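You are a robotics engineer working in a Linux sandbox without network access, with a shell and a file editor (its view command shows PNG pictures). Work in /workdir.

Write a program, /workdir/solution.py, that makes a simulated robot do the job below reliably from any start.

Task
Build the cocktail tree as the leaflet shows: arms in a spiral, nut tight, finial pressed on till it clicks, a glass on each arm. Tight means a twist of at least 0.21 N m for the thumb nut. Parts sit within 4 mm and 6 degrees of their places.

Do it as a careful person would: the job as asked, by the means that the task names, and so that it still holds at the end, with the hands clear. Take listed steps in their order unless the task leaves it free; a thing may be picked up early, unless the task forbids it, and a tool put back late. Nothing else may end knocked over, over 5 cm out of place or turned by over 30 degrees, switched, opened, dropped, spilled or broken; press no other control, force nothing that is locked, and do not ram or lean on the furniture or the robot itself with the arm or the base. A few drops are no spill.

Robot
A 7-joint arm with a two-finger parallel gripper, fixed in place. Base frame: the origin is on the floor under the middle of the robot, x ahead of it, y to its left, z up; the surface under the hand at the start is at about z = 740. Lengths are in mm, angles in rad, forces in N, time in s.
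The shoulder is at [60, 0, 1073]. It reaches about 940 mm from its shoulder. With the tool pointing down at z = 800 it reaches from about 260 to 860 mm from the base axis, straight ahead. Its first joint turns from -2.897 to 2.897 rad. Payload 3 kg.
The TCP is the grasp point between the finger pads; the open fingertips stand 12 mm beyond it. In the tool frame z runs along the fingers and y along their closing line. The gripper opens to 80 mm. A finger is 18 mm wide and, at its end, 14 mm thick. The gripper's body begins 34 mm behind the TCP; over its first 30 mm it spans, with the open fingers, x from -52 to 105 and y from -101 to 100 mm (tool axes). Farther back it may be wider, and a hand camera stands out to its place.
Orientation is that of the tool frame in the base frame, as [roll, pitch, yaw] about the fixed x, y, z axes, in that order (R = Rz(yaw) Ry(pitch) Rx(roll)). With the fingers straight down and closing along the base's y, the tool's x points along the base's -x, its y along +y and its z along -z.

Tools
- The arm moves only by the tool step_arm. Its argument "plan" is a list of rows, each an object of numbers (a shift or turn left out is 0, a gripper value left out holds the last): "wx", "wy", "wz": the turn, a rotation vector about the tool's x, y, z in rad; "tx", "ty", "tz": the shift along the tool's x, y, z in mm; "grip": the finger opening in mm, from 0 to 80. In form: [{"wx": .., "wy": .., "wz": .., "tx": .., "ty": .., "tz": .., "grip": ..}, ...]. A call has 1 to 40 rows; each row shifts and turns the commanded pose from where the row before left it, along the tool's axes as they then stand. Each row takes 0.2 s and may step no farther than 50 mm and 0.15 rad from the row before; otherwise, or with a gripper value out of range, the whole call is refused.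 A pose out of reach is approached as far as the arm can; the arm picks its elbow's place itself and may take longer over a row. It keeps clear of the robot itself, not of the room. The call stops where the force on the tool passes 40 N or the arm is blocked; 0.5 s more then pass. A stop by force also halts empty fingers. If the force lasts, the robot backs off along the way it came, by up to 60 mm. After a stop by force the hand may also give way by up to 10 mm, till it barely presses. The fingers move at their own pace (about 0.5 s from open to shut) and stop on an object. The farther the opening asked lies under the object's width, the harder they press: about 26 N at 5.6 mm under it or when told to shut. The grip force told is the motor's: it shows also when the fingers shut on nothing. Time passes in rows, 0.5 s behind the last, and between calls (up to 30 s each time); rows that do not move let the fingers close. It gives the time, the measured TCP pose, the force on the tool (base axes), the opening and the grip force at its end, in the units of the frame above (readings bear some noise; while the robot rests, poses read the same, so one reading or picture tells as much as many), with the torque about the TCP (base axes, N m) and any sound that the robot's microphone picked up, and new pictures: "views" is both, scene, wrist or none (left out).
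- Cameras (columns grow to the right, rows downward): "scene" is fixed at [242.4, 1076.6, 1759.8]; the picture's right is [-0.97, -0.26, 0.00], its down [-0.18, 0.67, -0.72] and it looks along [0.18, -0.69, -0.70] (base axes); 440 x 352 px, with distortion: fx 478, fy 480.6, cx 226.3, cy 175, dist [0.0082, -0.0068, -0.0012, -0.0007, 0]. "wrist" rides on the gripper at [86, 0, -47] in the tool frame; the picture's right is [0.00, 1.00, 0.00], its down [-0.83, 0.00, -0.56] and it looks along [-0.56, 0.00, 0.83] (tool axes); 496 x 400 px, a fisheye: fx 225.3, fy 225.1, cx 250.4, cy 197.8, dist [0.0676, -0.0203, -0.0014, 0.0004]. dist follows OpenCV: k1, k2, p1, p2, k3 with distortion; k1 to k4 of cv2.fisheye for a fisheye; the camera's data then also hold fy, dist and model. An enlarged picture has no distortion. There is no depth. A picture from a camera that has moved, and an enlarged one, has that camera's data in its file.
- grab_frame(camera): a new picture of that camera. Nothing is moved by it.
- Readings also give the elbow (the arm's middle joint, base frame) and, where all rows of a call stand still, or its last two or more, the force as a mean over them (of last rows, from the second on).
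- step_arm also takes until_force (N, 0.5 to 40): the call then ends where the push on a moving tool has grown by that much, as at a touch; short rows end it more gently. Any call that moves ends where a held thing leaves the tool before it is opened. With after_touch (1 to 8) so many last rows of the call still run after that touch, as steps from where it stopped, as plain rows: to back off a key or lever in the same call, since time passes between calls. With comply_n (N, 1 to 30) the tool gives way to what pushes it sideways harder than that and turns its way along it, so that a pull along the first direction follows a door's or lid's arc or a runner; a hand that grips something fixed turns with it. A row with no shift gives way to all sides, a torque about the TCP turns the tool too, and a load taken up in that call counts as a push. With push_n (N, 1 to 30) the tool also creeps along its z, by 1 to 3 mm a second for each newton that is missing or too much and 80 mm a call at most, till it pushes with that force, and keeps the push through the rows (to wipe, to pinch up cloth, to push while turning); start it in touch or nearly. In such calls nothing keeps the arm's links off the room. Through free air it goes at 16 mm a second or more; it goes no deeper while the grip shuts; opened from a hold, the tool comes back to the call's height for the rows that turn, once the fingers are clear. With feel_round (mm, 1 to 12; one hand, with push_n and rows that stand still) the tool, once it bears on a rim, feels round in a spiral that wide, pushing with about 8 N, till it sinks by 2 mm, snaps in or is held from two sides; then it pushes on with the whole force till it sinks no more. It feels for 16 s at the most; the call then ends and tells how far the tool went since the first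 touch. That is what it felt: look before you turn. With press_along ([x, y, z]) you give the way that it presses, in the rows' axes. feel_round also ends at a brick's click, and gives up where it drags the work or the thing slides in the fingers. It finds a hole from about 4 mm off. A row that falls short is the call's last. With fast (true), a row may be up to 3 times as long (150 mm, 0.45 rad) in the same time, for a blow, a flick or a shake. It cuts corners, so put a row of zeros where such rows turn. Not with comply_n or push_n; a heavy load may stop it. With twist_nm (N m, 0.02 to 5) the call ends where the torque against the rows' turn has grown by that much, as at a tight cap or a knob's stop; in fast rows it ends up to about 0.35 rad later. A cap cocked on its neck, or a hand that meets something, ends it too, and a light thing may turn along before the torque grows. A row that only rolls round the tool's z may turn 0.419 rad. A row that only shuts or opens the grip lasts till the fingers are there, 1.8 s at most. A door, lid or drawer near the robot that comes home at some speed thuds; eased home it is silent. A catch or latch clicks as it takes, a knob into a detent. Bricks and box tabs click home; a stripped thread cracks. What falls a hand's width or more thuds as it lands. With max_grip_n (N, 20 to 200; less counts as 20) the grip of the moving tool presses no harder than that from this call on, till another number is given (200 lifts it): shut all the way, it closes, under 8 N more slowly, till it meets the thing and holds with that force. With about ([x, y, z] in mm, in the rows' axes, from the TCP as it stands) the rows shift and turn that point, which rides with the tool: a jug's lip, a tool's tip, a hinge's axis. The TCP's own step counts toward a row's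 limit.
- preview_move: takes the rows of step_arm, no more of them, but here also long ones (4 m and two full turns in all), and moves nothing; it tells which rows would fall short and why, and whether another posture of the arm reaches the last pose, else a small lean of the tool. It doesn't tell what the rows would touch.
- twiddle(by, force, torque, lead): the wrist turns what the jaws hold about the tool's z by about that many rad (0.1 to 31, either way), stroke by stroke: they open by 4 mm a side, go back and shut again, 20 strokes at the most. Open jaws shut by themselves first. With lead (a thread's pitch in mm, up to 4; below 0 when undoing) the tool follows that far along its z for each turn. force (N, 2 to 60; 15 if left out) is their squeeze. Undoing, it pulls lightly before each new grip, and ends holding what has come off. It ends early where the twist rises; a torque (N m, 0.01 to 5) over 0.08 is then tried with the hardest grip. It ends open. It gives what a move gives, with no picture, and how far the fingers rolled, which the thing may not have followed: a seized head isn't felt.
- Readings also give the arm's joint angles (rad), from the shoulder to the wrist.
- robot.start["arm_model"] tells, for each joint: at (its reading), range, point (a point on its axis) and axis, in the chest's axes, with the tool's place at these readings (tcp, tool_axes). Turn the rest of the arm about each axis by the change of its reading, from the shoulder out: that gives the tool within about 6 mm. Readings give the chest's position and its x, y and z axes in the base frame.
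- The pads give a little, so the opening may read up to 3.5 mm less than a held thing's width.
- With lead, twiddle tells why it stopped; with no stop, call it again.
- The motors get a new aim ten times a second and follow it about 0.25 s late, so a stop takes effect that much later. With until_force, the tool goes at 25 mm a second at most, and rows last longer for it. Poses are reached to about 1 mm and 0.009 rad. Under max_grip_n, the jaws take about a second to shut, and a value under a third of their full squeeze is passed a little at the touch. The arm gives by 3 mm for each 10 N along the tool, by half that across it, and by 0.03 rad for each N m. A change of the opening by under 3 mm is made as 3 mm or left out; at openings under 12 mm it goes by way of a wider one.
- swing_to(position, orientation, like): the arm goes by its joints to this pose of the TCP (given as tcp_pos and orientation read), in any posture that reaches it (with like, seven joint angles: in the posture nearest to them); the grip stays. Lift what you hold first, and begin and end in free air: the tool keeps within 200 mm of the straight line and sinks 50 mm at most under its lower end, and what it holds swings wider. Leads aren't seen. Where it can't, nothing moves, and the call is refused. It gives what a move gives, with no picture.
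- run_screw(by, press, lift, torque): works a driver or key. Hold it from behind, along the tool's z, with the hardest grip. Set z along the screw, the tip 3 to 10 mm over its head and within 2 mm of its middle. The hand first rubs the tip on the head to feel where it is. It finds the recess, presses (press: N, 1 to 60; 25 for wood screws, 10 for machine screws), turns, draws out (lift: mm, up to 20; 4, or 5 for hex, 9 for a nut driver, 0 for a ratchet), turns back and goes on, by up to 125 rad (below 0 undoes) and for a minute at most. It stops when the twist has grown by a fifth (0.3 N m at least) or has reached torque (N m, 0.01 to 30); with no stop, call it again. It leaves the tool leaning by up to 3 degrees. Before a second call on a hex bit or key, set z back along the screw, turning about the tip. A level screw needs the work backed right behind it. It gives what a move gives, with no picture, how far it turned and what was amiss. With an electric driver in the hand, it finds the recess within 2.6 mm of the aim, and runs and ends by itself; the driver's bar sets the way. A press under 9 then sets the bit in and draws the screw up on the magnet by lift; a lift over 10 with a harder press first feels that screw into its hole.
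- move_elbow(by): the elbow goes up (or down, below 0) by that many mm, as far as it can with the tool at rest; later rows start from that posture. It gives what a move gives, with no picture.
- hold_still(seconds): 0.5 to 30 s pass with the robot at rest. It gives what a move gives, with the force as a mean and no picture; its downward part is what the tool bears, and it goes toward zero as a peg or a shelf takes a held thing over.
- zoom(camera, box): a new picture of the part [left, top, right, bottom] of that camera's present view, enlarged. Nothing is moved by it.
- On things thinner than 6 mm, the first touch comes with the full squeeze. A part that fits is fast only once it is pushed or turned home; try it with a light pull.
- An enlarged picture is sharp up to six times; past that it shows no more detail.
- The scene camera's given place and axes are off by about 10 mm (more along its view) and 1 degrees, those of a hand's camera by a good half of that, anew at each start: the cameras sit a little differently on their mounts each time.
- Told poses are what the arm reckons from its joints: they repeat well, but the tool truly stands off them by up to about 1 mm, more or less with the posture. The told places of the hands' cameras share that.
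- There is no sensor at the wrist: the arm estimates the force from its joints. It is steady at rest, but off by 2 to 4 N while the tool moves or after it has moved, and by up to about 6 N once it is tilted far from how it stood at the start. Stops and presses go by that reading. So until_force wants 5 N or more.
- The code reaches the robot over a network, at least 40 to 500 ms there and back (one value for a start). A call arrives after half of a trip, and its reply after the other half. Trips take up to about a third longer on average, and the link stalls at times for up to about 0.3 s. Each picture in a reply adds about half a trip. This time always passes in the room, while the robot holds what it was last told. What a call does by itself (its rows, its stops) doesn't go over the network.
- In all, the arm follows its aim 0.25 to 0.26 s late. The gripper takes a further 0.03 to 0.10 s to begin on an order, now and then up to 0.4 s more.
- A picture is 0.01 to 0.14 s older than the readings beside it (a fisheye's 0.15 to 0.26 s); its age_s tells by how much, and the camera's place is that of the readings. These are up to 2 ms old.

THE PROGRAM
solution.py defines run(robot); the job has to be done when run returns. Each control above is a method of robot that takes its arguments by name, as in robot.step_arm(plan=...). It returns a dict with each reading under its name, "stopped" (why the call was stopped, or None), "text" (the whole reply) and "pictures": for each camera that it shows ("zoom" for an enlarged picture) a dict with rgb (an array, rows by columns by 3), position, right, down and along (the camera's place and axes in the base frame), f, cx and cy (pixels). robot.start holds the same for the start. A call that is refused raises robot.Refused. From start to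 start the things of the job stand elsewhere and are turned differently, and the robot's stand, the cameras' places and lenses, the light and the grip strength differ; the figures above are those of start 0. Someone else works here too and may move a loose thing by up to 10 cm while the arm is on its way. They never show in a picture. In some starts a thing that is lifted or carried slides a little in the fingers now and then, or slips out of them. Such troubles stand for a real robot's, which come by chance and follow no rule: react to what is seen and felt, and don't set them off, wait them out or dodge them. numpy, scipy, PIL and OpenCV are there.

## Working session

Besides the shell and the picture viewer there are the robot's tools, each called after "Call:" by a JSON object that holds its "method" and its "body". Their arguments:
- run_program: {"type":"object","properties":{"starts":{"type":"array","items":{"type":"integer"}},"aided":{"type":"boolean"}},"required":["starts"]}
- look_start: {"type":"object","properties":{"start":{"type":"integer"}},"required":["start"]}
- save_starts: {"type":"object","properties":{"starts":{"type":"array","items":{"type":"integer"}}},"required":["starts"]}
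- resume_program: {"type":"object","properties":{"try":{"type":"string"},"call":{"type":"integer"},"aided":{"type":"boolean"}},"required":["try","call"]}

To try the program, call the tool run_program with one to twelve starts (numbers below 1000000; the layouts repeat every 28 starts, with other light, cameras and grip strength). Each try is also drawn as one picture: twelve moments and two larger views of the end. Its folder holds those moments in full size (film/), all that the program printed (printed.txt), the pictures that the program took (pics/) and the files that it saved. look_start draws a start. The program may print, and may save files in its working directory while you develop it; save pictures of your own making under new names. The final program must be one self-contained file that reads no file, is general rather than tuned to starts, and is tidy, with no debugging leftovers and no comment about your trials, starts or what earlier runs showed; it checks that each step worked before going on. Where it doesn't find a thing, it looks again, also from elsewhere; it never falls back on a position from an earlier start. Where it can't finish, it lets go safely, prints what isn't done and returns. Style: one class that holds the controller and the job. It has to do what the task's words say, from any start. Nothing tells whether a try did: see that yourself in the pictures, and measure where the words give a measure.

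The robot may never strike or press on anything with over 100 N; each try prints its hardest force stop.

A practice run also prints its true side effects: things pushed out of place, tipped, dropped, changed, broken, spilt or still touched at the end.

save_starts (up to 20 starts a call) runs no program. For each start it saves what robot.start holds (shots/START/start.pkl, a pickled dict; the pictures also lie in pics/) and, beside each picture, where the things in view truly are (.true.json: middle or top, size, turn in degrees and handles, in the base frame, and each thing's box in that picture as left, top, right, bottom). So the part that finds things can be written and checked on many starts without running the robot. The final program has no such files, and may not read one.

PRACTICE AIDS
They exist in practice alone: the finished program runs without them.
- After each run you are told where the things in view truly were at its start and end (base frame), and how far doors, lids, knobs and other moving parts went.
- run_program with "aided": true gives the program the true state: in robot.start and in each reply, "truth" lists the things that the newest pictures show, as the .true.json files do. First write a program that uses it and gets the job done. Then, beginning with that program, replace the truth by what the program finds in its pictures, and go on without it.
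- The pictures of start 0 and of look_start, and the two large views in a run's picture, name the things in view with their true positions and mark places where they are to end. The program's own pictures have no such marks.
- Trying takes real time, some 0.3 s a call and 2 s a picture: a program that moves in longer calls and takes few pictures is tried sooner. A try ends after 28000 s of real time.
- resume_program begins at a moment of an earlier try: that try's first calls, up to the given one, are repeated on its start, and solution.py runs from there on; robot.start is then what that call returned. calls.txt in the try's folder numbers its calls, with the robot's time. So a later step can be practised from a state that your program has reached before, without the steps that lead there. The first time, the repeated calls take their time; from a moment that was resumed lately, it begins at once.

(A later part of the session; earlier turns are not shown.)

```bash
cd /workdir; sed -n 1,400p src/e_ctl.py
```

```text
class CocktailTree:
    """The controller and the job. A setback raises RuntimeError, and the step is tried anew."""

    def __init__(self, robot):
        self.robot = robot
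        self.reply = robot.start
        self.lens = robot.start["pictures"]["wrist"]
        self.tint = table_tint(self.lens["rgb"])
        self.mount = np.zeros(6)
        self.foot = self.room = None
        self.first_angle = 0.0
        self.parts, self.doubted, self.balked, self.built = [], [], [], []
        self.held = None
        self.at_tree = self.clicked = False
        joints = self.reply["joint angles"]
        self.yaw = joints[0] + joints[2] - joints[6]
        self.adopt_pose()

    # ---------------------------------------------------------------- motion

    @property
    def tcp(self):
        return np.array(self.reply["tcp_pos"], float)

    @property
    def gap(self):
        return self.reply["finger_gap"]

    def call(self, control, **arguments):
        self.reply = getattr(self.robot, control)(**arguments)
        self.clicked |= any(line.startswith("heard") and ("snap" in line or "click" in line)
                            for line in self.reply["text"].splitlines())
        return self.reply

    def adopt_pose(self):
        """Takes the measured pose for the commanded one, as the arm does after a stop."""
        self.aim, self.axes = self.tcp, read_axes(self.reply)
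        self.yaw += wrap(bearing(self.axes[:, 1]) - PI / 2 - self.yaw)
        self.tilt = np.arctan2(self.axes[:, 2] @ heading(self.yaw), -self.axes[2, 2])

    def rows_through(self, poses, step):
        """Rows that lead through (position, yaw, tilt) poses; the aim goes to the last."""
        rows = []
        for pose in poses:
            start = np.r_[self.aim, self.yaw, self.tilt]
            way = np.r_[pose] - start
            count = int(max(1, np.ceil(np.linalg.norm(way[:3]) / step), np.ceil(np.hypot(*way[3:]) / 0.13)))
            for i in range(1, count + 1):
                *position, self.yaw, self.tilt = start + way * i / count
                axes = hand_axes(self.yaw, self.tilt)
                shift = (position - self.aim) @ self.axes
                spin = Rotation.from_matrix(self.axes.T @ axes).as_rotvec()
                rows.append(dict(zip(("tx", "ty", "tz", "wx", "wy", "wz"), map(float, (*shift, *spin)))))
                self.aim, self.axes = np.array(position), axes
        return rows

    def follow(self, poses, step=45.0, grip=None, **options):
        """Moves through the poses and tells whether the hand got to the last."""
        rows = self.rows_through(poses, step)
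        if grip is not None:
            rows[0]["grip"] = float(grip)
        for first in range(0, len(rows), 40):
            reply = self.call("step_arm", plan=rows[first:first + 40], **options)
            if reply["stopped"] or "out of reach" in reply["text"]:
                self.adopt_pose()
                return False
        return True

    def move(self, position, yaw=None, tilt=None, **options):
        return self.follow([(position, self.yaw if yaw is None else yaw, self.tilt if tilt is None else tilt)], **options)

    def rise(self, height, **options):
        return self.move(self.aim + height * UP, **options)

    def lower_to(self, z, force=8.0):
        """Goes straight down to a height; tells whether it got there without a touch."""
        return self.move(at_height(self.aim, z), step=5.0, until_force=force)

    def settle(self, position, yaw, tilt, point=np.zeros(3)):
        """Eases the hand to a pose close by, and works off the arm's own error at a point of the tool frame."""
        goal = position + hand_axes(yaw, tilt) @ point
        free = self.move(position, yaw, tilt, **({"until_force": 12} if position[2] < self.aim[2] - 8 else {}))
        for _ in range(2):
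            miss = goal - self.tcp - read_axes(self.reply) @ point
            if free and np.linalg.norm(miss[:2]) > 0.55:
                free = self.move(self.aim + 0.7 * miss.clip(-2, 2))
        self.check_hold()
        if not free:
            raise RuntimeError("the hand met something at the tree")

        self.call("step_arm", plan=[{"grip": float(opening)}])

    def body_at(self, position, yaw, tilt, opening, swivel=0.3, load=None):
        """The balls of the hand, its load and the forearm at a pose, and the reach to spare."""
        axes = hand_axes(yaw, tilt)
        limbs, spans = zip(*[forearm(position, axes, angle) for angle in (0, -swivel, swivel)])
        carried = [HAND, fingers(opening)] + ([] if load is None else [load.balls])
        reach = min(STRETCHED - spans[0], apart(position - WRIST_BACK * axes[:, 2], SHOULDER) - FOLDED)
        return np.vstack([placed(np.vstack(carried), position, axes), *limbs]), reach

    def clearance(self, position, yaw, tilt, opening, columns):
        """How far the robot at a pose is from the columns, the room and the ends of its reach."""
        balls, reach = self.body_at(position, yaw, tilt, opening)
        twist = abs(yaw - bearing(position - SHOULDER) - PI / 4)
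        return min(column_gaps(columns, balls).min(), room_gaps(self.room, balls).min() - 6, reach,
                   12 + 30 * max(0.0, 2.9 - twist))

    def travel(self, position, yaw, tilt, grip=None):
        """Goes to a pose in an arc about the robot, away from the walls and over all that stands in the way."""
        self.raise_elbow()
        columns = self.obstacles()
        opening = max(self.gap, grip or 0)
        ends = np.array([[apart(p, SHOULDER), bearing(p - SHOULDER), p[2], *angles]
                         for p, *angles in ((self.aim, self.yaw, self.tilt), (position, yaw, tilt))])
        count = int(np.ceil(max(apart(self.aim, position) / 36, np.linalg.norm(np.diff(ends[:, 3:], axis=0)) / 0.125, 1)))
        poses = []
        for i, (radius, azimuth, z, *angles) in enumerate(np.linspace(*ends, count + 1)):
            point = at_height(SHOULDER + radius * heading(azimuth), z)
            for _ in range(30):
                balls, reach = self.body_at(point, *angles, opening, 0.6, self.held)
                if i in (0, count) or (room_gaps(self.room, balls).min() > 25 and reach > 0):
                    break
                inward = at_height(SHOULDER + 400 * heading(bearing(self.foot - SHOULDER)), z) - point
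                point = point + 8 * unit(inward)
            poses.append((point + max(0.0, clear_lift(columns, balls)) * UP, *angles))
        heights = ndimage.maximum_filter1d([pose[0][2] for pose in poses], 3)
        poses = [(at_height(point, z), *angles) for (point, *angles), z in zip(poses, heights)]
        arrived = self.follow(poses + [(position, yaw, tilt)], grip=grip)
        self.check_hold()
        if not arrived:
            raise RuntimeError("the arm was stopped on its way")
        self.raise_elbow()

    def raise_elbow(self):
        """Brings the elbow back over the line to the hand if it has wandered aside."""
        if abs((self.reply["elbow"] - SHOULDER) @ heading(bearing(self.aim - SHOULDER) + PI / 2)) > 120:
            self.call("move_elbow", by=200)
            self.adopt_pose()
        if np.linalg.norm(self.aim - self.tcp) > 2.0:
            self.adopt_pose()

    def square_shoulder(self):
        """Undoes a twist of the upper arm, high above the table."""
        if abs(self.reply["joint angles"][2]) < 0.8:
            return
        azimuth = bearing(self.aim - SHOULDER)
        radius = np.clip(apart(self.aim, SHOULDER), 420, 520)
        self.travel(at_height(SHOULDER + radius * heading(azimuth), TABLE + 310),
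                    np.clip(self.yaw, azimuth - 1.5, azimuth + 3.0), 0.0)
        joints = self.reply["joint angles"]
        like = [azimuth, 0.0, 0.0, joints[3], 0.0, joints[5], azimuth - self.yaw]
        try:
            self.call("swing_to", position=self.reply["tcp_pos"], orientation=self.reply["orientation"],
                      like=[float(angle) for angle in like])
        except self.robot.Refused:
            return
        self.adopt_pose()

    # ---------------------------------------------------------------- seeing

    def view_of(self, picture):
        told = np.array(picture["position"], float), picture_axes(picture)
        tool = told[1] @ CAMERA_AXES.T
        rgb = picture["rgb"].astype(np.float32)
        view = Record(told=told, tool=tool, tcp=told[0] - tool @ CAMERA_PLACE, gap=self.gap, rgb=rgb,
                      tone=cv2.GaussianBlur(np.sqrt(rgb), (0, 0), 0.8),
                      focus=np.array([picture["f"], picture.get("fy", picture["f"])]),
                      centre=np.array([picture["cx"], picture["cy"]]),
                      dist=picture["dist"] if picture.get("model") == "fisheye" else None)
        return mounted(view, self.mount)

    def look(self):
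        return self.view_of(self.robot.grab_frame(camera="wrist")["pictures"]["wrist"])

    def look_closely(self, *balls):
        """An enlarged picture that holds the balls, each a centre and a radius."""
        tool = read_axes(self.reply)
        lens = self.view_of(self.lens)
        lens.eye, lens.axes = posed(self.tcp + tool @ CAMERA_PLACE, tool @ CAMERA_AXES, self.mount)
        rim = np.vstack([lens.axes.T[:2], -lens.axes.T[:2]])
        pixels = project(lens, np.vstack([centre + radius * rim for centre, radius in balls]))
        size = np.array(lens.rgb.shape[1::-1])
        middle = (pixels.min(0) + pixels.max(0)) / 2
        half = np.clip(np.ptp(pixels, axis=0) / 2, 38, 150)
        middle = np.clip(middle, half, size - half)
        box = [int(edge) for edge in (*(middle - half), *(middle + half))]
        return self.view_of(self.robot.zoom(camera="wrist", box=box)["pictures"]["zoom"])

    def look_at_part(self, kind, origin, axes, slack):
        """An enlarged picture of a part at a pose, with some room about it."""
        radius, height = BULK[kind]
        if kind == "arm":
            return self.look_closely((origin + axes @ [0, 0, 6], HUB_RADIUS + slack),
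                                     (origin + axes @ [ARM_SPAN, 0, 6], CUP_RADIUS + slack))
        middle = origin + (kind != "finial") * height / 2 * axes[:, 2]
        return self.look_closely((middle, np.hypot(radius, height / 2) + slack))

    def bring_camera(self, point, back, z, yaw, tilt):
        """Takes the camera to a level distance behind a point, with the TCP at a height."""
        self.travel(at_height(point - back * heading(yaw) - hand_axes(yaw, tilt) @ CAMERA_PLACE, z), yaw, tilt)

    def take_stock(self):
        view = self.look()
        self.parts = spot_parts(view, self.tint, self.tree(self.built), self.parts)
        return view

    # -------------------------------------------------- the tree and the table

    def seat(self, kind, tier):
        """Where a part belongs on the tree."""
        angle = self.first_angle + tier * 2 * PI / TIERS
        place = self.foot + (COLLAR_TOP + tier * (ARM_HEIGHT + SPACER_HEIGHT)) * UP
        shift = {"arm": 0 * UP, "spacer": ARM_HEIGHT * UP, "nut": ARM_HEIGHT * UP,
                 "finial": (TABLE + FINIAL_HOME - BALL_RADIUS - place[2]) * UP,
                 "glass": ARM_SPAN * heading(angle) + CUP_FLOOR * UP}[kind]
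        return Record(kind=kind, place=place + shift, angle=angle)

    def tree(self, steps):
        """The columns of the tree with these steps done."""
        x, y, _ = self.foot
        return np.vstack([[x, y, FOOT_RADIUS, TABLE + FOOT_EDGE + 6], [x, y, HUB_RADIUS, TABLE + STUD_TOP],
                          *[columns_of(self.seat(*step)) for step in steps]])

    def obstacles(self, besides=None):
        return np.vstack([self.tree(self.built), *[columns_of(part) for part in self.parts if part is not besides]])

    def find_foot(self):
        """Spots the tree's foot, from further places if need be."""
        foot = spot_foot(self.view_of(self.lens), self.tint)
        self.move(at_height(self.aim, max(self.aim[2], TABLE + 310)))
        for azimuth in (0.0, 0.4, -0.4, 0.0):
            if foot is None:
                self.move(at_height(SHOULDER + 400 * heading(azimuth), TABLE + 340), azimuth, -0.2)
                foot = spot_foot(self.look(), self.tint)
        if foot is None:
            raise RuntimeError("the tree's foot is not in sight")
        self.foot = foot
        self.room = Record(origin=foot, axes=turn(bearing(foot - SHOULDER) * UP), low=[-200, -320], high=[200, 320],
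                           walls=[], leaflet=None)
        self.square_shoulder()

    def calibrate(self):
        """Finds how the camera sits on its mount, and the foot's exact place, from all round the foot."""
        azimuth = bearing(self.foot - SHOULDER)
        views = []
        for spin, back, height in ((-1.7, 95, 270), (0, 12, 260), (0, 130, 320), (1.7, 95, 270), (2.6, 10, 260)):
            self.bring_camera(self.foot, back, TABLE + height, azimuth + spin, 0.0)
            views.append(self.look_closely((self.foot + 8 * UP, 90), (self.foot + 190 * UP, 30)))
        mount, foot, agreeing = fit_mount(views, self.foot)
        if agreeing < 4:
            self.foot = foot if agreeing > 1 else self.foot
            raise RuntimeError("the pictures of the foot do not agree")
        self.mount, self.foot = mount, foot

    def read_hexagon(self):
        """Lets the first arm point along that flat of the pole which best faces the robot."""
        home = bearing(SHOULDER - self.foot)
        self.bring_camera(self.foot, 0, TABLE + STUD_TOP + 70, self.yaw, -0.2)
        view = self.look_closely((self.foot + HEX_TOP * UP, 15))
        fit = locate([view], pole_outline, self.foot, LEVEL, [4, 4, 0.2, 0, 0, 0.55], 0.45, 7)
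        if fit.share < 0.62:
            self.bring_camera(self.foot, 0, self.aim[2], workable(self.yaw + 1.2, self.foot), -0.2)
            raise RuntimeError("the pole's flats are not to be seen")
        self.first_angle = home + wrap(bearing(fit.axes[:, 0]) - home, PI / 3)

    def refind_tree(self):
        """Finds the tree's place and turn anew, in case it has been moved."""
        self.bring_camera(self.foot, 40, TABLE + 310, workable(self.yaw + 0.8, self.foot), 0.0)
        view = self.look_closely((self.foot, 180))
        rim = locate([view], foot_outline, self.foot, LEVEL, [112, 112, 0.5, 0, 0, 0], 4.0)
        if rim.share > 0.5:
            self.foot = at_height(rim.origin, TABLE)
        arms = [self.seat(*step) for step in self.built if step[0] == "arm"]
        if not arms:
            return self.read_hexagon()
        fit = locate([view], arm_outline, *frame_of(arms[-1]), [3, 3, 3, 0, 0.05, 0.8], 2.0, 80)
        if fit.share > 0.45:
            self.first_angle += wrap(bearing(fit.axes[:, 0]) - arms[-1].angle)

    def look_out(self, along, across, facing):
        """Takes stock from high above a place that is given in the table's frame."""
        point = self.room.origin + self.room.axes @ [along, np.clip(across, self.room.low[1] + 180, self.room.high[1] - 180), 0]
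        point = SHOULDER + min(apart(point, SHOULDER), 680) * heading(bearing(point - SHOULDER))
        self.travel(at_height(point, TABLE + 310), bearing(self.room.axes[:, 0]) + facing, -0.3, grip=80)
        return self.take_stock()

    def survey(self):
        """Charts the room and lists the loose parts."""
        views = []
        for lookout in LOOKOUTS:
            views.append(self.look_out(*lookout))
            if len(views) > 1:
                self.room = chart_room(views, self.tint, self.foot)
            counted = all(len(self.loose(kind)) >= sum(step[0] == kind for step in STEPS) for kind in GRIPS)
            if len(views) >= 4 and counted:
                break

    def loose(self, kind):
        """The loose parts of a kind, nearest the tree first; doubtful ones come last."""
        def doubts(part):
            return sum(other.kind == kind and apart(other.place, part.place) < 15 for other in self.doubted)

        parts = [part for part in self.parts if part.kind == kind and doubts(part) < 2]
        return sorted(parts, key=lambda part: apart(columns_of(part), self.foot).min() + 1000 * doubts(part))

    def search(self, kind):
        for lookout in LOOKOUTS:
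            if not self.loose(kind):
                self.look_out(*lookout)
        if not self.loose(kind):
            self.doubted = []
            raise RuntimeError(f"no {kind} is in sight")

    # ---------------------------------------------------------- taking parts

    def best_grasp(self, part, columns, spare=False):
        """The clearest grasp that lets a part go on the tree; a spare grasp only serves to shift it."""
        grip, grasps = GRIPS[part.kind], []
        yaws, tilts = grip.yaws, SPARE_TILTS if spare else grip.tilts
        if part.kind == "finial" and not part.exact:
            yaws, tilts = ALL_ROUND, SPARE_TILTS
        elif spare:
            yaws = {"arm": ALL_ROUND, "finial": [0, PI]}.get(part.kind, yaws)
        hook = spare and part.kind == "arm"
        opening = 0 if hook else grip.opening
        for tilt in tilts:
            for yaw in workable(part.angle + np.array(yaws), part.place):
                position = hook_place(part, yaw, tilt) if hook else grip_place(part, yaw, tilt)
                clearance = self.clearance(position, yaw, tilt, opening, columns)
                balks = sum(apart(other.position, position) < 15 and np.hypot(other.yaw - yaw, other.tilt - tilt) < 0.4
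                            for other in self.balked)
                merit = min(clearance, 22) - 20 * abs(tilt - tilts[0]) - 1.5 * abs(yaw - self.yaw) - 30 * balks
                grasps.append(Record(position=position, yaw=yaw, tilt=tilt, opening=opening, clearance=clearance,
                                     spare=spare, merit=merit + 100 * min(clearance - LEAST_CLEARANCE, 0)))
        return max(grasps, key=lambda grasp: grasp.merit)

    def plan_grasp(self, part):
        columns = self.obstacles(part)
        grasp = self.best_grasp(part, columns)
        if grasp.clearance >= LEAST_CLEARANCE:
            return grasp
        return max(grasp, self.best_grasp(part, columns, True), key=lambda option: option.clearance)

    def choose(self, kind):
        """The next part of a kind: the nearest that can be taken as it lies, if there is one."""
        self.search(kind)
        for part in self.loose(kind):
            if self.best_grasp(part, self.obstacles(part)).clearance >= LEAST_CLEARANCE:
                return part
        return max(self.loose(kind), key=lambda part: min(self.plan_grasp(part).clearance, 15))

    def reach_for(self, part):
        """Brings the hand over a part, looking on the way; gives the part as it now lies, and its grasp."""
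        self.square_shoulder()
        grasp = self.plan_grasp(part)
        if grasp.clearance < 0:
            self.doubted.append(part)
            raise RuntimeError(f"the hand has no room to take the {part.kind}")
        self.travel(at_height(grasp.position, TABLE + 175), grasp.yaw, grasp.tilt, grip=grasp.opening)
        self.take_stock()
        near = [other for other in self.parts if other.kind == part.kind and apart(other.place, part.place) < 125]
        if not near:
            raise RuntimeError(f"the {part.kind} is no longer there")
        part = min(near, key=lambda other: apart(other.place, part.place))
        grasp = self.plan_grasp(part)
        for _ in range(3):
            if grasp.clearance < 0:
                break
            self.travel(grasp.position + 65 * UP, grasp.yaw, grasp.tilt, grip=grasp.opening)
            place, angle, share = locate_part(self.look_at_part(part.kind, *frame_of(part), 14), part)
            if share < LEAST_SHARE[part.kind]:
                self.doubted.append(part)
                raise RuntimeError(f"the {part.kind} is not where it seemed")
            vars(part).update(place=place, angle=angle, score=1.0, slant=0.0, exact=True)
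            grasp = self.plan_grasp(part)
            if grasp.clearance >= 0 and np.hypot(grasp.yaw - self.yaw, grasp.tilt - self.tilt) < 0.35:
                return part, grasp
        raise RuntimeError(f"the hand has no room to take the {part.kind}")

    def descend(self, grasp):
        self.move(grasp.position + 45 * UP, grasp.yaw, grasp.tilt, grip=grasp.opening)
        self.lower_to(grasp.position[2] + 4)
        if self.aim[2] > grasp.position[2] + 4.5 or not self.move(self.aim + grasp.position - self.tcp, until_force=10):
            self.balked.append(grasp)
            raise RuntimeError("the fingers met something on their way down")

    def grab(self, part, grasp):
        self.descend(grasp)
        self.set_grip(0)
        if abs(self.gap - GRIPS[part.kind].width) > 4:
            self.set_grip(grasp.opening)
            raise RuntimeError(f"the fingers missed the {part.kind}")
        tool = read_axes(self.reply)
        origin, axes = frame_of(part)
        rims = np.vstack([ring(radius, TABLE, count=10)[:, :3] + [x, y, 0] for x, y, radius, _ in columns_of(part)])
        self.held = Record(kind=part.kind, angle=part.angle - self.yaw, width=self.gap, grasp=grasp, astray=False,
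                           origin=(origin - self.tcp) @ tool * [1, 0, 1], axes=tool.T @ axes,
                           balls=np.column_stack([(rims - self.tcp) @ tool, np.zeros(len(rims))]))
        self.parts = [other for other in self.parts if other is not part]
```

```bash
cd /workdir; sed -n 401,780p src/e_ctl.py
```

```text
    def check_hold(self):
        if self.held is not None and self.gap < self.held.width - min(5.0, self.held.width / 2):
            kind, self.held = self.held.kind, None
            raise RuntimeError(f"the {kind} slipped out of the fingers")

    def release(self, opening):
        self.set_grip(opening)
        self.held = None

    def open_spots(self, near):
        """Places on the table where the hand has room to work, the best first."""
        room = self.room
        grid = np.mgrid[room.low[0] + 70:room.high[0] - 140:25, room.low[1] + 140:room.high[1] - 140:25, :1]
        spots = room.origin + grid.reshape(3, -1).T @ room.axes.T
        spots = spots[(np.abs(apart(spots, SHOULDER) - 520) < 170) & (apart(spots, self.foot) > 240)]
        balls = np.column_stack([spots, np.zeros(len(spots))])
        free = np.minimum(column_gaps(self.obstacles(), balls), room_gaps(room, balls) - 40)
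        return spots[np.argsort(0.1 * apart(spots, near) - free.clip(None, 130))]

    def put_down(self):
        """Sets the held part on an open spot, turned so that it is easy to take."""
        held, columns = self.held, self.obstacles()
        last = max(i for i, step in enumerate(STEPS) if step[0] == held.kind)
        crowded = np.vstack([columns, self.tree(STEPS[:last])])
        options = []
        for spot, aside in product(self.open_spots(self.aim)[:150], (0, 0.7, -0.7)):
            yaw = bearing(spot - SHOULDER) + aside
            part = Record(kind=held.kind, place=spot, angle=yaw + PI * (held.kind == "arm"), score=0.9, slant=100.0, exact=True)
            if held.kind in ("arm", "finial"):
                yaw = workable(part.angle - held.angle, spot)
            pose = grip_place(part, yaw, held.grasp.tilt), yaw, held.grasp.tilt
            if held.kind == "glass":
                pose = self.holding_pose(spot - UP, yaw)
            clearance = self.clearance(*pose, held.grasp.opening, columns)
            options.append((min(clearance, self.best_grasp(part, crowded).clearance), part, pose))
            if options[-1][0] > 20:
                break
        _, part, (position, yaw, tilt) = max(options, key=lambda option: option[0])
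        self.travel(position + 45 * UP, yaw, tilt)
        self.lower_to(position[2], 6.0)
        self.release(held.grasp.opening)
        self.rise(70)
        self.parts.append(part)

    def drag(self, arm, grasp):
        """Hooks the shut fingers into an arm's cup and draws it towards an open spot."""
        self.parts = [other for other in self.parts if other is not arm]
        columns, cup = self.obstacles(), arm.place + ARM_SPAN * heading(arm.angle)
        options = []
        for spot in self.open_spots(cup)[:60]:
            shift = (spot - cup) * min(1.0, 170 / apart(spot, cup))
            track = np.array([[*point, 30.0] for point in np.linspace(cup, cup + shift, 10)])
            clearance = min(column_gaps(columns, track).min(), 20,
                            *[self.clearance(grasp.position + part * shift, grasp.yaw, grasp.tilt, 0, columns)
                              for part in (0.3, 0.65, 1.0)])
            options.append((clearance, shift))
        shift = max(options, key=lambda option: option[0])[1]
        self.descend(grasp)
        self.move(self.aim + shift, step=12.0, until_force=15)
        self.move(self.aim - 5 * unit(shift))
        self.rise(160)
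        self.take_stock()

    def shift(self, part, grasp):
        """Brings a part that is under the hand to a handier place."""
        if grasp.spare and part.kind == "arm":
            self.drag(part, grasp)
        else:
            self.grab(part, grasp)
            self.put_down()

    def unblock(self, part):
        """Shifts the neighbour that is most in the way of taking a part."""
        def gain(other):
            rest = [columns_of(third) for third in self.parts if third is not part and third is not other]
            columns = np.vstack([self.tree(self.built), *rest])
            return min(self.plan_grasp(other).clearance,
                       max(self.best_grasp(part, columns, spare).clearance for spare in (False, True)))

        near = [other for other in self.parts if other is not part and apart(other.place, part.place) < 220]
        if near:
            other = max(near, key=gain)
            if gain(other) > self.plan_grasp(part).clearance + 1:
                self.shift(*self.reach_for(other))

    def take(self, kind):
        """Gets a part of a kind into the hand, first shifting it if it lies awkwardly."""
        for _ in range(4):
            part = self.choose(kind)
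            if self.plan_grasp(part).clearance < LEAST_CLEARANCE:
                self.unblock(part)
            part, grasp = self.reach_for(part)
            if not grasp.spare:
                return self.grab(part, grasp)
            self.shift(part, grasp)
        raise RuntimeError(f"the {kind} cannot be brought to a handy place")

    def make_room(self):
        """Shifts the parts that the growing tree would put out of the hand's reach."""
        for kind in GRIPS:
            turns = [i for i, step in enumerate(STEPS) if step[0] == kind]
            for part, index in zip(self.loose(kind), turns):
                if kind == "finial" and apart(part.place, self.foot) < 260:
                    part, _ = self.reach_for(part)
                now, later = (max(self.best_grasp(part, self.tree(STEPS[:count]), spare).clearance
                                  for spare in (False, True)) for count in (0, index))
                if later < min(14, now - 1):
                    self.shift(*self.reach_for(part))

    # -------------------------------------------------------- building the tree

    def held_frame(self):
        tool = read_axes(self.reply)
        return self.tcp + tool @ self.held.origin, tool @ self.held.axes

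    def look_in_hand(self):
        """Measures how the part sits between the fingers; one that sits badly is to be taken anew."""
        held = self.held
        origin, axes = self.held_frame()
        view = self.look_at_part(held.kind, origin, axes, 12)
        ranges, lever = ([5, 0.8, 6, 0.01, 0.12, 0.015], 50) if held.kind == "arm" else ([3, 0.8, 6, 0.02, 0.12, 0], 20)
        fit = locate([view], OUTLINES[held.kind], origin, axes, ranges, 1.2, lever)
        if fit.share < 0.72:
            wide = locate([view], OUTLINES[held.kind], origin, axes, np.array(ranges) * [3, 1, 3, 1, 3, 1], 1.8, lever)
            fit = wide if wide.share > fit.share + 0.08 else fit
        if fit.share >= LEAST_SHARE[held.kind]:
            tool = read_axes(self.reply)
            held.origin, held.axes = (fit.origin - self.tcp) @ tool, tool.T @ fit.axes
        low, high = GRIPS[held.kind].leans
        if fit.share < LEAST_SHARE[held.kind] or not low < self.holding_pose(self.foot, 0.0)[2] < high:
            self.regrip()

    def regrip(self):
        self.held.astray = True
        raise RuntimeError(f"the {self.held.kind} sits badly in the fingers")

    def holding_pose(self, origin, yaw):
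        """The hand pose that has the held part upright at a place; an arm takes its turn from yaw too."""
        tilt = np.arctan2(-self.held.axes[0, 2], -self.held.axes[2, 2])
        if self.held.kind == "arm":
            yaw -= wrap(bearing(hand_axes(0.0, tilt) @ self.held.axes[:, 0]) - PI)
        return origin - hand_axes(yaw, tilt) @ self.held.origin, yaw, tilt

    def align(self, origin, yaw):
        """Brings the held part upright to a place close by."""
        self.settle(*self.holding_pose(origin, yaw), self.held.origin)

    def sink(self, z, force):
        """Lowers the held part to a height or a touch; gives how far above that height it is."""
        self.lower_to(self.aim[2] + z - self.held_frame()[0][2], force)
        self.check_hold()
        return self.held_frame()[0][2] - z

    def threaded(self, z, force):
        """Lowers the held part along the pole, and gives the height at which it is then seen."""
        self.sink(z, force)
        self.look_in_hand()
        return self.held_frame()[0][2]

    def over_stud(self, yaw):
        """Measures the stud's place with the hand turned as it will be there, and brings the part over it."""
        position, turned, tilt = self.holding_pose(self.foot + (STUD_TOP + 28) * UP, yaw)
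        self.bring_camera(self.foot, 15, position[2], turned, tilt)
        view = self.look_closely((self.foot + STUD_TOP * UP, 16))
        fit = locate([view], stud_outline, self.foot, LEVEL, [6, 6, 0.2, 0, 0, 0], 0.4)
        if fit.share < 0.62:
            self.refind_tree()
            raise RuntimeError("the stud is not where it was")
        self.foot = at_height(fit.origin, TABLE)
        self.at_tree = True
        self.move(*self.holding_pose(self.foot + (STUD_TOP + 28) * UP, yaw))
        self.check_hold()
        self.look_in_hand()
        self.align(self.foot + (STUD_TOP + 4) * UP, yaw)

    def let_go(self, opening):
        self.release(opening)
        self.rise(60)

    def fit_arm(self, seat):
        yaw = workable(seat.angle + PI, self.foot)
        self.over_stud(yaw)
        if self.threaded(TABLE + STUD_FOOT + 3, 8.0) > TABLE + STUD_FOOT + 12:
            raise RuntimeError("the arm's hub caught on the stud")
        self.align(self.foot + (STUD_FOOT + 3) * UP, yaw)
        if self.threaded(max(TABLE + HEX_TOP - 7, seat.place[2] + 1), 10.0) > TABLE + HEX_TOP - 1.5:
            raise RuntimeError("the arm's hub caught on the pole")
        for _ in range(3):
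            if self.sink(min(seat.place[2] + 0.5, self.held_frame()[0][2]), 12.0) < 4:
                break
            self.look_in_hand()
            self.align(at_height(self.foot, self.held_frame()[0][2] + 1), yaw)
        self.let_go(GRIPS["arm"].opening)

    def fit_spacer(self, seat):
        self.over_stud(bearing(self.foot - SHOULDER))
        self.lower_to(TABLE + STUD_TOP - 29.5, 10.0)
        self.check_hold()
        if self.held_frame()[0][2] > TABLE + STUD_FOOT + 3:
            raise RuntimeError("the spacer caught on the stud")
        self.let_go(GRIPS["spacer"].opening)

    def fit_nut(self, seat):
        self.over_stud(bearing(self.foot - SHOULDER))
        if self.sink(seat.place[2] + 4, 7.0) > 9:
            raise RuntimeError("the nut caught on the stud")
        self.let_go(GRIPS["nut"].opening)

    def tighten(self, seat, nut):
        """Runs the nut down the stud until it stands the twist, and sees that it is home."""
        grip, yaw = GRIPS["nut"], bearing(self.foot - SHOULDER)
        position = at_height(nut.origin, max(nut.origin[2], seat.place[2]) + grip.height)
        self.travel(position + 60 * UP, yaw, 0.0, grip=grip.opening)
        self.settle(position, yaw, 0.0)
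        for _ in range(4):
            stopped = self.call("twiddle", by=17, force=15, torque=NUT_TORQUE, lead=THREAD_PITCH)["stopped"]
            self.adopt_pose()
            if stopped:
                break
        tight = self.stands_twist()
        self.let_go(grip.opening)
        nut = self.find_on_tree(seat)
        if not tight or nut is None or nut.origin[2] > seat.place[2] + 3:
            raise RuntimeError("the nut is not tight yet")

    def stands_twist(self):
        return True

    def roomiest_yaw(self, origin, opening, columns):
        """The yaw at which the hand is clearest of the columns while it has its part at a place."""
        def room(yaw):
            return self.clearance(*self.holding_pose(origin, yaw), opening, columns)

        yaw = max(workable(ALL_ROUND, origin), key=lambda yaw: min(room(yaw), 22) - abs(yaw - self.yaw))
        if room(yaw) < LEAST_CLEARANCE:
            self.regrip()
        return yaw

    def fit_finial(self, seat):
        home, opening = TABLE + FINIAL_HOME, GRIPS["finial"].opening
        above = self.foot + (STUD_TOP + NECK_END) * UP
        arms = np.vstack([columns_of(self.seat("arm", tier)) for tier in range(TIERS)])
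        yaw = self.roomiest_yaw(at_height(self.foot, home), opening, arms)
        self.travel(*self.holding_pose(above + 22 * UP, yaw))
        self.at_tree, self.clicked = True, False
        for ahead, aside in ((0, 0), (1.5, 0), (-1.5, 0), (0, 1.5), (0, -1.5)):
            self.look_in_hand()
            self.align(above + ahead * heading(yaw) + aside * heading(yaw + PI / 2) + 4 * UP, yaw)
            if self.sink(home - 2, 8.0) < 6:
                break
            self.rise(8)
        else:
            self.refind_tree()
            raise RuntimeError("the finial caught on the stud")
        if not self.clicked:
            self.sink(home - 12, 24.0)
        self.let_go(opening)

    def press_home(self, finial):
        """Presses the finial from above with the shut fingertips."""
        yaw, top = bearing(self.foot - SHOULDER), finial.origin + (BALL_RADIUS + 12) * UP
        self.travel(top + 30 * UP, yaw, 0.0, grip=0)
        self.settle(top + 12 * UP, yaw, 0.0)
        self.lower_to(top[2] - 16, 32.0)
        self.rise(50)
        if not self.clicked:
            raise RuntimeError("the finial does not click")

    def fit_glass(self, seat):
        yaw = self.roomiest_yaw(seat.place, 62, self.obstacles())
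        self.travel(*self.holding_pose(seat.place + 62 * UP, yaw))
        view = self.look_closely((seat.place, CUP_RADIUS + 16))
        fit = locate([view], cup_outline, seat.place - CUP_FLOOR * UP, LEVEL, [10, 10, 1.5, 0.02, 0.02, 0], 1.2)
        if fit.share < 0.55:
            self.refind_tree()
            raise RuntimeError("the arm's cup is not where it should be")
        self.first_angle += wrap(bearing(fit.origin - self.foot) - seat.angle)
        floor = fit.origin + CUP_FLOOR * UP
        self.look_in_hand()
        yaw = self.roomiest_yaw(floor, 62, self.obstacles())
        self.travel(*self.holding_pose(floor + 62 * UP, yaw))
        self.at_tree = True
        self.align(floor + 14 * UP, yaw)
        if self.sink(floor[2] - 1.5, 6.0) > 6:
            raise RuntimeError("the glass caught on the cup's rim")
        self.let_go(62)

    def find_on_tree(self, seat):
        """Looks for a part on its seat, from several sides if need be; gives its fit, or None."""
        origin = seat.place + {"finial": BALL_RADIUS, "nut": 4.0, "arm": 1.5}.get(seat.kind, 0.0) * UP
        axes = turn(seat.angle * UP)
        spin, lever = {"arm": (0.11, 50), "nut": (0.27, 15)}.get(seat.kind, (0, 25))
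        for aside in (None, 0.0, 1.2, -1.2):
            if aside is not None:
                self.bring_camera(seat.place, 70, TABLE + STUD_TOP + 65, bearing(self.foot - SHOULDER) + aside, 0.0)
            view = self.look_at_part(seat.kind, origin, axes, 10)
            ranges = [2.5, 2.5, 6, 0, 0.1 * (seat.kind == "arm"), spin]
            fit = locate([view], OUTLINES[seat.kind], origin, axes, ranges, 1.3, lever)
            if fit.share > LEAST_SHARE[seat.kind] and np.linalg.norm(fit.origin - origin) < 6.5:
                return fit
        return None

    def do_step(self, kind, tier):
        """Puts a part on the tree, unless an earlier attempt has left it there, and makes it fast."""
        fit = self.find_on_tree(self.seat(kind, tier)) if self.at_tree and self.held is None else None
        if fit is None:
            self.at_tree = False
            if self.held is None:
                self.take(kind)
            getattr(self, f"fit_{kind}")(self.seat(kind, tier))
            fit = self.find_on_tree(self.seat(kind, tier))
        if fit is None:
            self.refind_tree()
            raise RuntimeError(f"the {kind} is not on its seat")
        if kind == "arm":
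            self.first_angle += wrap(bearing(fit.axes[:, 0]) - self.seat(kind, tier).angle)
        elif kind == "nut":
            self.tighten(self.seat(kind, tier), fit)
        elif kind == "finial" and not self.clicked:
            self.press_home(fit)
        self.at_tree = False
        self.built.append((kind, tier))

    # ---------------------------------------------------------------- the job

    def recover(self):
        """Draws the hand up and out of a setback, and looks at the table."""
        self.adopt_pose()
        if self.foot is None:
            return
        load = 0.0 if self.held is None else self.aim[2] - self.held_frame()[0][2] + 10
        clear = STUD_TOP + 45 + load if apart(self.aim, self.foot) < 130 else 180
        self.rise(max(0.0, TABLE + clear - self.aim[2]))
        self.check_hold()
        if self.held is not None and self.held.astray:
            self.at_tree = False
            self.put_down()
        elif self.held is None and self.parts:
            self.take_stock()

    def persist(self, action, *arguments):
        for attempt in range(ATTEMPTS):
            try:
                if attempt:
                    self.recover()
                return action(*arguments)
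            except (RuntimeError, self.robot.Refused) as setback:
                reason = setback
                print(f"Setback: {reason}.")
        raise RuntimeError(reason)

    def withdraw(self):
        """Sets down whatever is in the hand and draws the hand back from the table."""
        if self.held is not None:
            self.put_down()
        azimuth = bearing(self.foot - SHOULDER)
        self.travel(at_height(SHOULDER + 380 * heading(azimuth), TABLE + 320), azimuth, 0.0, grip=80)

    def build(self):
        try:
            for action in (self.find_foot, self.calibrate, self.read_hexagon, self.survey, self.make_room):
                self.persist(action)
            for step in STEPS:
                self.persist(self.do_step, *step)
            print("The cocktail tree is built.")
        except RuntimeError as setback:
            missing = [kind if kind in ("nut", "finial") else f"{kind} {tier + 1}"
                       for kind, tier in STEPS if (kind, tier) not in self.built]
            print(f"Stopped, as {setback}. Not done: {', '.join(missing)}.")
        if self.foot is not None:
            try:
                self.persist(self.recover)
                self.persist(self.withdraw)
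            except RuntimeError as setback:
                print(f"The hand is not clear, as {setback}.")


def run(robot):
    CocktailTree(robot).build()
```

```bash
cd /workdir; cat dev/harness.py dev/mk.py dev/off.py dev/lg.sh dev/ed.py; cat dev/tl.py; ls runs | tail -20; df -h . | tail -1
```

```text
# ===== dev harness
import pickle, base64, os, time, sys
np.set_printoptions(suppress=True,precision=2,linewidth=200)
os.makedirs('fits',exist_ok=True)
_log=open('log.txt','w',buffering=1)
def L(*a): print(*a,file=_log)
_STD=('time_s','tcp_pos','orientation','ft_force','moment','finger_gap','grip_force','joint angles','elbow','chest','joints allow','mean force')
class Spy:
    def __init__(s,r,n=0): s._r=r; s.n=n; s.start=r.start; s.Refused=r.Refused
    def __getattr__(s,k):
        f=getattr(s._r,k)
        def g(**kw):
            try: r=f(**kw)
            except s.Refused as e:
                L('REFUSED',k,e); raise
            s.n+=1
            if k not in('zoom','grab_frame','preview_move'):
                fr=sys._getframe(1); names=[]
                while fr and len(names)<9:
                    names.append(fr.f_code.co_name); fr=fr.f_back
                names=[n for n in names if n not in('call','follow','move','persist','build','run','do_step','w','<module>','custom')][:3]
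                ex=[l for l in r['text'].split('\n') if l and not l.startswith(_STD+('stops so far','stopped'))]
                L(f"{s.n} t{r['time_s']:.0f} {'<'.join(names)} p{r['tcp_pos']} F{r['ft_force']} Mz{r['moment'][2]} g{r['finger_gap']} e{(r['elbow']-SHOULDER)@heading(bearing(r['tcp_pos']-SHOULDER)+PI/2):.0f} q{np.round(r['joint angles'][2::2],1)}",r['stopped'] or '',ex or '')
            return r
        return g
def _draw(view,items,text='',size=420):
    im=view.rgb.astype(np.uint8); P=[]
    for outline,o,A in items:
        e=seen_edges(view,outline,o,A); P.append(project(view,o+e[:,:3]@A.T))
    P=np.vstack(P); k=size/max(im.shape[:2])
    im=cv2.resize(im,None,fx=k,fy=k,interpolation=cv2.INTER_AREA)
    for p in ((P+.5)*k-.5).clip(-1e3,1e3): cv2.circle(im,(int(p[0]*16),int(p[1]*16)),12,(0,255,255),-1,cv2.LINE_AA,4)
    cv2.putText(im,text,(3,28),0,.45,(255,255,0),1); return im[:,:,::-1]
_locate=locate; _J=None; _best={}
def locate(views,outline,origin,axes,ranges,*a,**k):
    r=_locate(views,outline,origin,axes,ranges,*a,**k)
    name=getattr(outline,'__name__','x').replace('_outline',''); key=(_J.robot.n,name)
    if r.share>=_best.get(key,-1):
        _best[key]=r.share
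        d=(r.origin-origin)@axes; w=Rotation.from_matrix(axes.T@r.axes).as_rotvec()
        L(f'   fit {_J.robot.n} {name} {sys._getframe(1).f_code.co_name} share {r.share:.2f} at {r.origin} d{d} w{np.round(w*57.3,1)}')
        cv2.imwrite(f'fits/{_J.robot.n:03d}_{name}.jpg',_draw(views[0],[(outline,r.origin,r.axes)],f'{r.share:.2f} {np.round(d,1)}'))
        if KEEP:
            v=dict(vars(views[0])); v['rgb']=cv2.imencode('.png',v['rgb'].astype(np.uint8))[1]; v.pop('tone')
            pickle.dump((v,origin,axes,ranges,a,k),open(f'fits/{_J.robot.n:03d}_{name}.pkl','wb'))
    return r
def _state(j): return {k:v for k,v in vars(j).items() if k not in('robot',)}
_persist=CocktailTree.persist
def _p(self,action,*a):
    L('==',self.robot.n,action.__name__,a,time.strftime('%M:%S'))
    pickle.dump(_state(self),open(f'state_{self.robot.n}.pkl','wb'))
    if STOP and (action.__name__,*a)==STOP: raise SystemExit
    r=_persist(self,action,*a)
    if action.__name__=='survey':
        L('mount',self.mount*[1,1,1,57,57,57],'foot',self.foot,'first',np.degrees(self.first_angle),'room',self.room.low,self.room.high,np.degrees(bearing(self.room.axes[:,0])),self.room.walls,self.room.leaflet)
        L(' '.join(f'{p.kind[:2]}({p.place[0]:.0f},{p.place[1]:.0f}){p.score:.2f}' for p in self.parts))
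    return r
CocktailTree.persist=_p
_print=print
def print(*a,**k):
    if 'file' not in k: _print('>>',_J.robot.n,*a,file=_log); _print(_J.robot.n,*a)
    else: _print(*a,**k)
def run(robot):
    global _J
    try:
        if STATE is None:
            _J=CocktailTree(Spy(robot)); _J.build()
        else:
            _J=CocktailTree.__new__(CocktailTree); vars(_J).update(pickle.loads(base64.b64decode(STATE))); _J.robot=Spy(robot,CALL)
            custom(_J)
    except SystemExit: pass
def custom(j):
    for step in STEPS:
        if step not in j.built: j.persist(j.do_step,*step)
# usage: mk.py final | mk.py [stop=expr] [from=try:call] [custom=file] [keep=0]
import sys,base64,glob
src=''.join(open(f).read().rstrip('\n')+'\n\n\n' for f in sorted(glob.glob('/workdir/src/?_*.py'))).rstrip('\n')+'\n'
while '\n\n\n\n' in src: src=src.replace('\n\n\n\n','\n\n\n')
if sys.argv[1:]!=['final']:
    o=dict(a.split('=',1) for a in sys.argv[1:])
    src+=open('/workdir/dev/harness.py').read()+f"STOP={o.get('stop')}\nKEEP={o.get('keep',1)}\n"
    if 'from' in o:
        t,c=o['from'].split(':'); f=glob.glob(f'/workdir/runs/{t}*/state_{c}.pkl')[0]
        src+=f"CALL={c}\nSTATE={base64.b64encode(open(f,'rb').read())!r}\n"
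    else: src+="STATE=None\n"
    if 'custom' in o: src+=open(o['custom']).read()
open('/workdir/solution.py','w').write(src); compile(src,'s','exec')
# offline access to the controller with a saved state
import glob,pickle,sys,time
for _f in sorted(glob.glob('/workdir/src/?_*.py')): exec(open(_f).read())
np.set_printoptions(suppress=True,precision=2,linewidth=200)
def state(run,call):
    j=CocktailTree.__new__(CocktailTree); vars(j).update(pickle.load(open(glob.glob(f'/workdir/runs/{run}*/state_{call}.pkl')[0],'rb'))); return j
#!/bin/bash
# lg.sh run from to
awk -v a=$2 -v b=$3 '{n=($1=="=="||$1==">>"||$1=="fit")?$2:$1; if(n+0>=a&&n+0<=b)print}' /workdir/runs/$1*/log.txt | cut -c1-${4:-230}
def ed(f,*pairs):
    p='/workdir/'+f; s=open(p).read()
    for a,b in zip(pairs[::2],pairs[1::2]):
        assert s.count(a)==1,(f,s.count(a),a[:70])
        s=s.replace(a,b)
    open(p,'w').write(s)
def between(f,a,b,new):
    p='/workdir/'+f; s=open(p).read(); assert s.count(a)==1,(s.count(a),a)
    i=s.index(a); j=s.index(b,i+1) if b else len(s)
    open(p,'w').write(s[:i]+new+s[j:])
import sys,glob,json,pickle,os
for _f in ('a_geom','b_fit','c_map'): exec(open(f'/workdir/src/{_f}.py').read())
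np.set_printoptions(suppress=True,precision=2,linewidth=200)
MOUNT=np.array([85.8,0,-47.05]); MAX=np.array([[0,1,0],[-.82705,0,-.56213],[-.56213,0,.82705]]).T
def mkview(p,gap=80,mount=np.zeros(6)):
    A=picture_axes(p); tool=A@MAX.T; o=np.array(p['position'],float)
    eye,axes=posed(o,A,mount)
    rgb=p['rgb'].astype(np.float32)
    return Record(eye=eye,axes=axes,told=(o,A),tool=tool,tcp=o-tool@MOUNT,gap=gap,rgb=rgb,tone=cv2.GaussianBlur(np.sqrt(rgb),(0,0),0.8),
       focus=np.array([p['f'],p.get('fy',p['f'])]),centre=np.array([p['cx'],p['cy']]),dist=p['dist'] if p.get('model')=='fisheye' else None)
def loadpic(f):
    p=json.load(open(f+'.json')); p['rgb']=cv2.imread(f+'.png')[:,:,::-1].copy(); return p
def save(f,ims,cols=3,size=None):
    ims=[np.nan_to_num(i).clip(0,255).astype(np.uint8) for i in ims]
    if size: ims=[cv2.resize(i,None,fx=size/max(i.shape[:2]),fy=size/max(i.shape[:2]),interpolation=cv2.INTER_AREA if size<max(i.shape[:2]) else cv2.INTER_LINEAR) for i in ims]
    H=max(i.shape[0] for i in ims); W=max(i.shape[1] for i in ims)
    ims=[np.pad(i,((0,H-i.shape[0]),(0,W-i.shape[1]),(0,0))) for i in ims]
    while len(ims)%cols: ims.append(np.zeros_like(ims[0]))
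    cv2.imwrite(f,np.vstack([np.hstack(ims[i:i+cols]) for i in range(0,len(ims),cols)])[:,:,::-1])
def draw(view,items,text='',crop=False,size=400):
    im=view.rgb.astype(np.uint8).copy(); P=[]
    for outline,o,A in items:
        e=seen_edges(view,outline,o,A); P.append(project(view,o+e[:,:3]@A.T))
    P=np.vstack(P) if P else np.zeros((0,2))
    k=size/max(im.shape[:2]); off=np.zeros(2)
    if crop and len(P):
        lo,hi=P.min(0),P.max(0); h=(hi-lo).max()*.65+5; off=(lo+hi)/2-h; k=size/2/h
    im=cv2.warpAffine(im,np.array([[k,0,-off[0]*k],[0,k,-off[1]*k]]),(size,size),flags=cv2.INTER_CUBIC)
    for p in (P-off)*k: cv2.circle(im,(int(p[0]*16),int(p[1]*16)),14,(0,255,255),-1,cv2.LINE_AA,4)
    cv2.putText(im,text,(3,14),0,.45,(255,255,0),1); return im
def loaddata(d):
    D=pickle.load(open(d+'/data.pkl','rb'))
    for k,v in list(D.items()):
            v=Record(**v); v.rgb=v.rgb.astype(np.float32); v.tone=cv2.GaussianBlur(np.sqrt(v.rgb),(0,0),0.8); D[k]=v
    return D
def rect(v,O,u,w,half,n=500,grid=5):
    O,u,w=map(lambda a:np.array(a,float),(O,u,w))
    g=(np.arange(n)-(n-1)/2)*2*half/n
    U,W=np.meshgrid(g,-g); im=np.nan_to_num(sample(v.rgb,project(v,O+U[...,None]*u+W[...,None]*w))).astype(np.uint8)
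    ov=im.copy()
    for t in np.arange(-int(half/grid)*grid,half,grid):
        k=int(round((n-1)/2+t*n/2/half)); col=(255,0,0) if t==0 else (0,255,255)
        cv2.line(ov,(k,0),(k,n),col,1); cv2.line(ov,(0,k),(n,k),col,1)
    return cv2.addWeighted(im,.8,ov,.2,0)
def side(v,O,half,n=500,grid=5):
    d=np.array(O)-v.eye; u=np.array([d[1],-d[0],0]); return rect(v,O,u/np.linalg.norm(u),UP,half,n,grid)
def top(v,O,half,n=500,grid=5): return rect(v,O,[1,0,0],[0,1,0],half,n,grid)
def truth(s):
    T={}
    for f in glob.glob(f'/workdir/shots/{s}/pics/*.true.json'):
        for t in json.load(open(f))['things']: T[tuple(t['centre'])]=t
    return list(T.values())
def fitdims(names,items,reaches=(2,1.5,1,.7,.5,.5,.4,.4),show=True):
    """items: (views, outline, origin, axes, spread6). Gauss-Newton on poses and global dimensions."""
    G=globals(); x=np.array([G[n] for n in names],float); P=[np.zeros(6) for _ in items]; nd=len(names); N=nd+6*len(items)
    def setd(x):
        for n,v in zip(names,x): G[n]=float(v)
    for reach in reaches:
        J=[];r=[];w=[]
        for k,(vs,ol,o,A,sp) in enumerate(items):
            for v in vs:
                setd(x); oo,AA=posed(o,A,P[k]); eye=(v.eye-oo)@AA; e=ol(eye); keep=~behind_hand(v,oo+e[:,:3]@AA.T,0.); 
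                sc=pixels_per_mm(v,oo); px,nm=edge_pixels(v,e,oo,AA); off,st=nearest_contrast(v,px,nm,max(reach*sc,2))
                j=np.zeros((len(e),N))
                for i in range(nd):
                    y=x.copy(); y[i]+=1e-4; setd(y); e2=ol(eye)
                    if len(e2)==len(e): j[:,i]=np.sum((project(v,oo+e2[:,:3]@AA.T)-px)*nm,1)/1e-4
                setd(x)
                for i in range(6):
                    o2,A2=posed(o,A,P[k]+1e-5*np.eye(6)[i]); j[:,nd+6*k+i]=np.sum((project(v,o2+e[:,:3]@A2.T)-px)*nm,1)/1e-5
                J.append(j/sc); r.append(off/sc); w.append(keep*st**2/(st**2+.09))
        J,r,w=map(np.concatenate,(J,r,w)); sp=np.r_[np.full(nd,5.),np.concatenate([np.maximum(i[4],1e-5) for i in items])]
        cur=np.r_[np.zeros(nd),np.concatenate(P)]; d=np.zeros(N); s=max(reach/3,.1)
        for wd in (3,2,1,1):
            W=w/(1+((r-J@d)/(wd*s))**2)/(3*s)**2; H=J.T@(J*W[:,None])+np.diag(sp**-2.); d=np.linalg.solve(H,J.T@(W*r)-cur/sp**2)
        x=x+d[:nd]; P=[p+d[nd+6*k:nd+6*k+6] for k,p in enumerate(P)]
    setd(x)
    if show: print({n:f'{v:.2f}±{e:.2f}' for n,v,e in zip(names,x,np.sqrt(np.diag(np.linalg.inv(H))))})
    return [posed(i[2],i[3],p) for i,p in zip(items,P)]
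def loadfit(f):
    v,o,A,rg,a,k=pickle.load(open(f,'rb')); v=Record(**v); v.rgb=cv2.imdecode(v.rgb,1).astype(np.float32); v.tone=cv2.GaussianBlur(np.sqrt(v.rgb),(0,0),0.8); return v,o,A
def loadstate(run):
    return pickle.load(open(sorted(glob.glob(f'/workdir/runs/{run}*/state_*.pkl'),key=lambda f:int(f.split('_')[-1][:-4]))[-1],'rb'))
014_start0
015_start0
016_start0
017_start0
018_start0
019_start0
020_start1
020_start2
020_start3
020_start4
021_start10
021_start11
021_start12
021_start2
021_start3
021_start5
021_start6
021_start7
021_start8
021_start9
/dev/vda        252G  2.8G   79G   4% /
```

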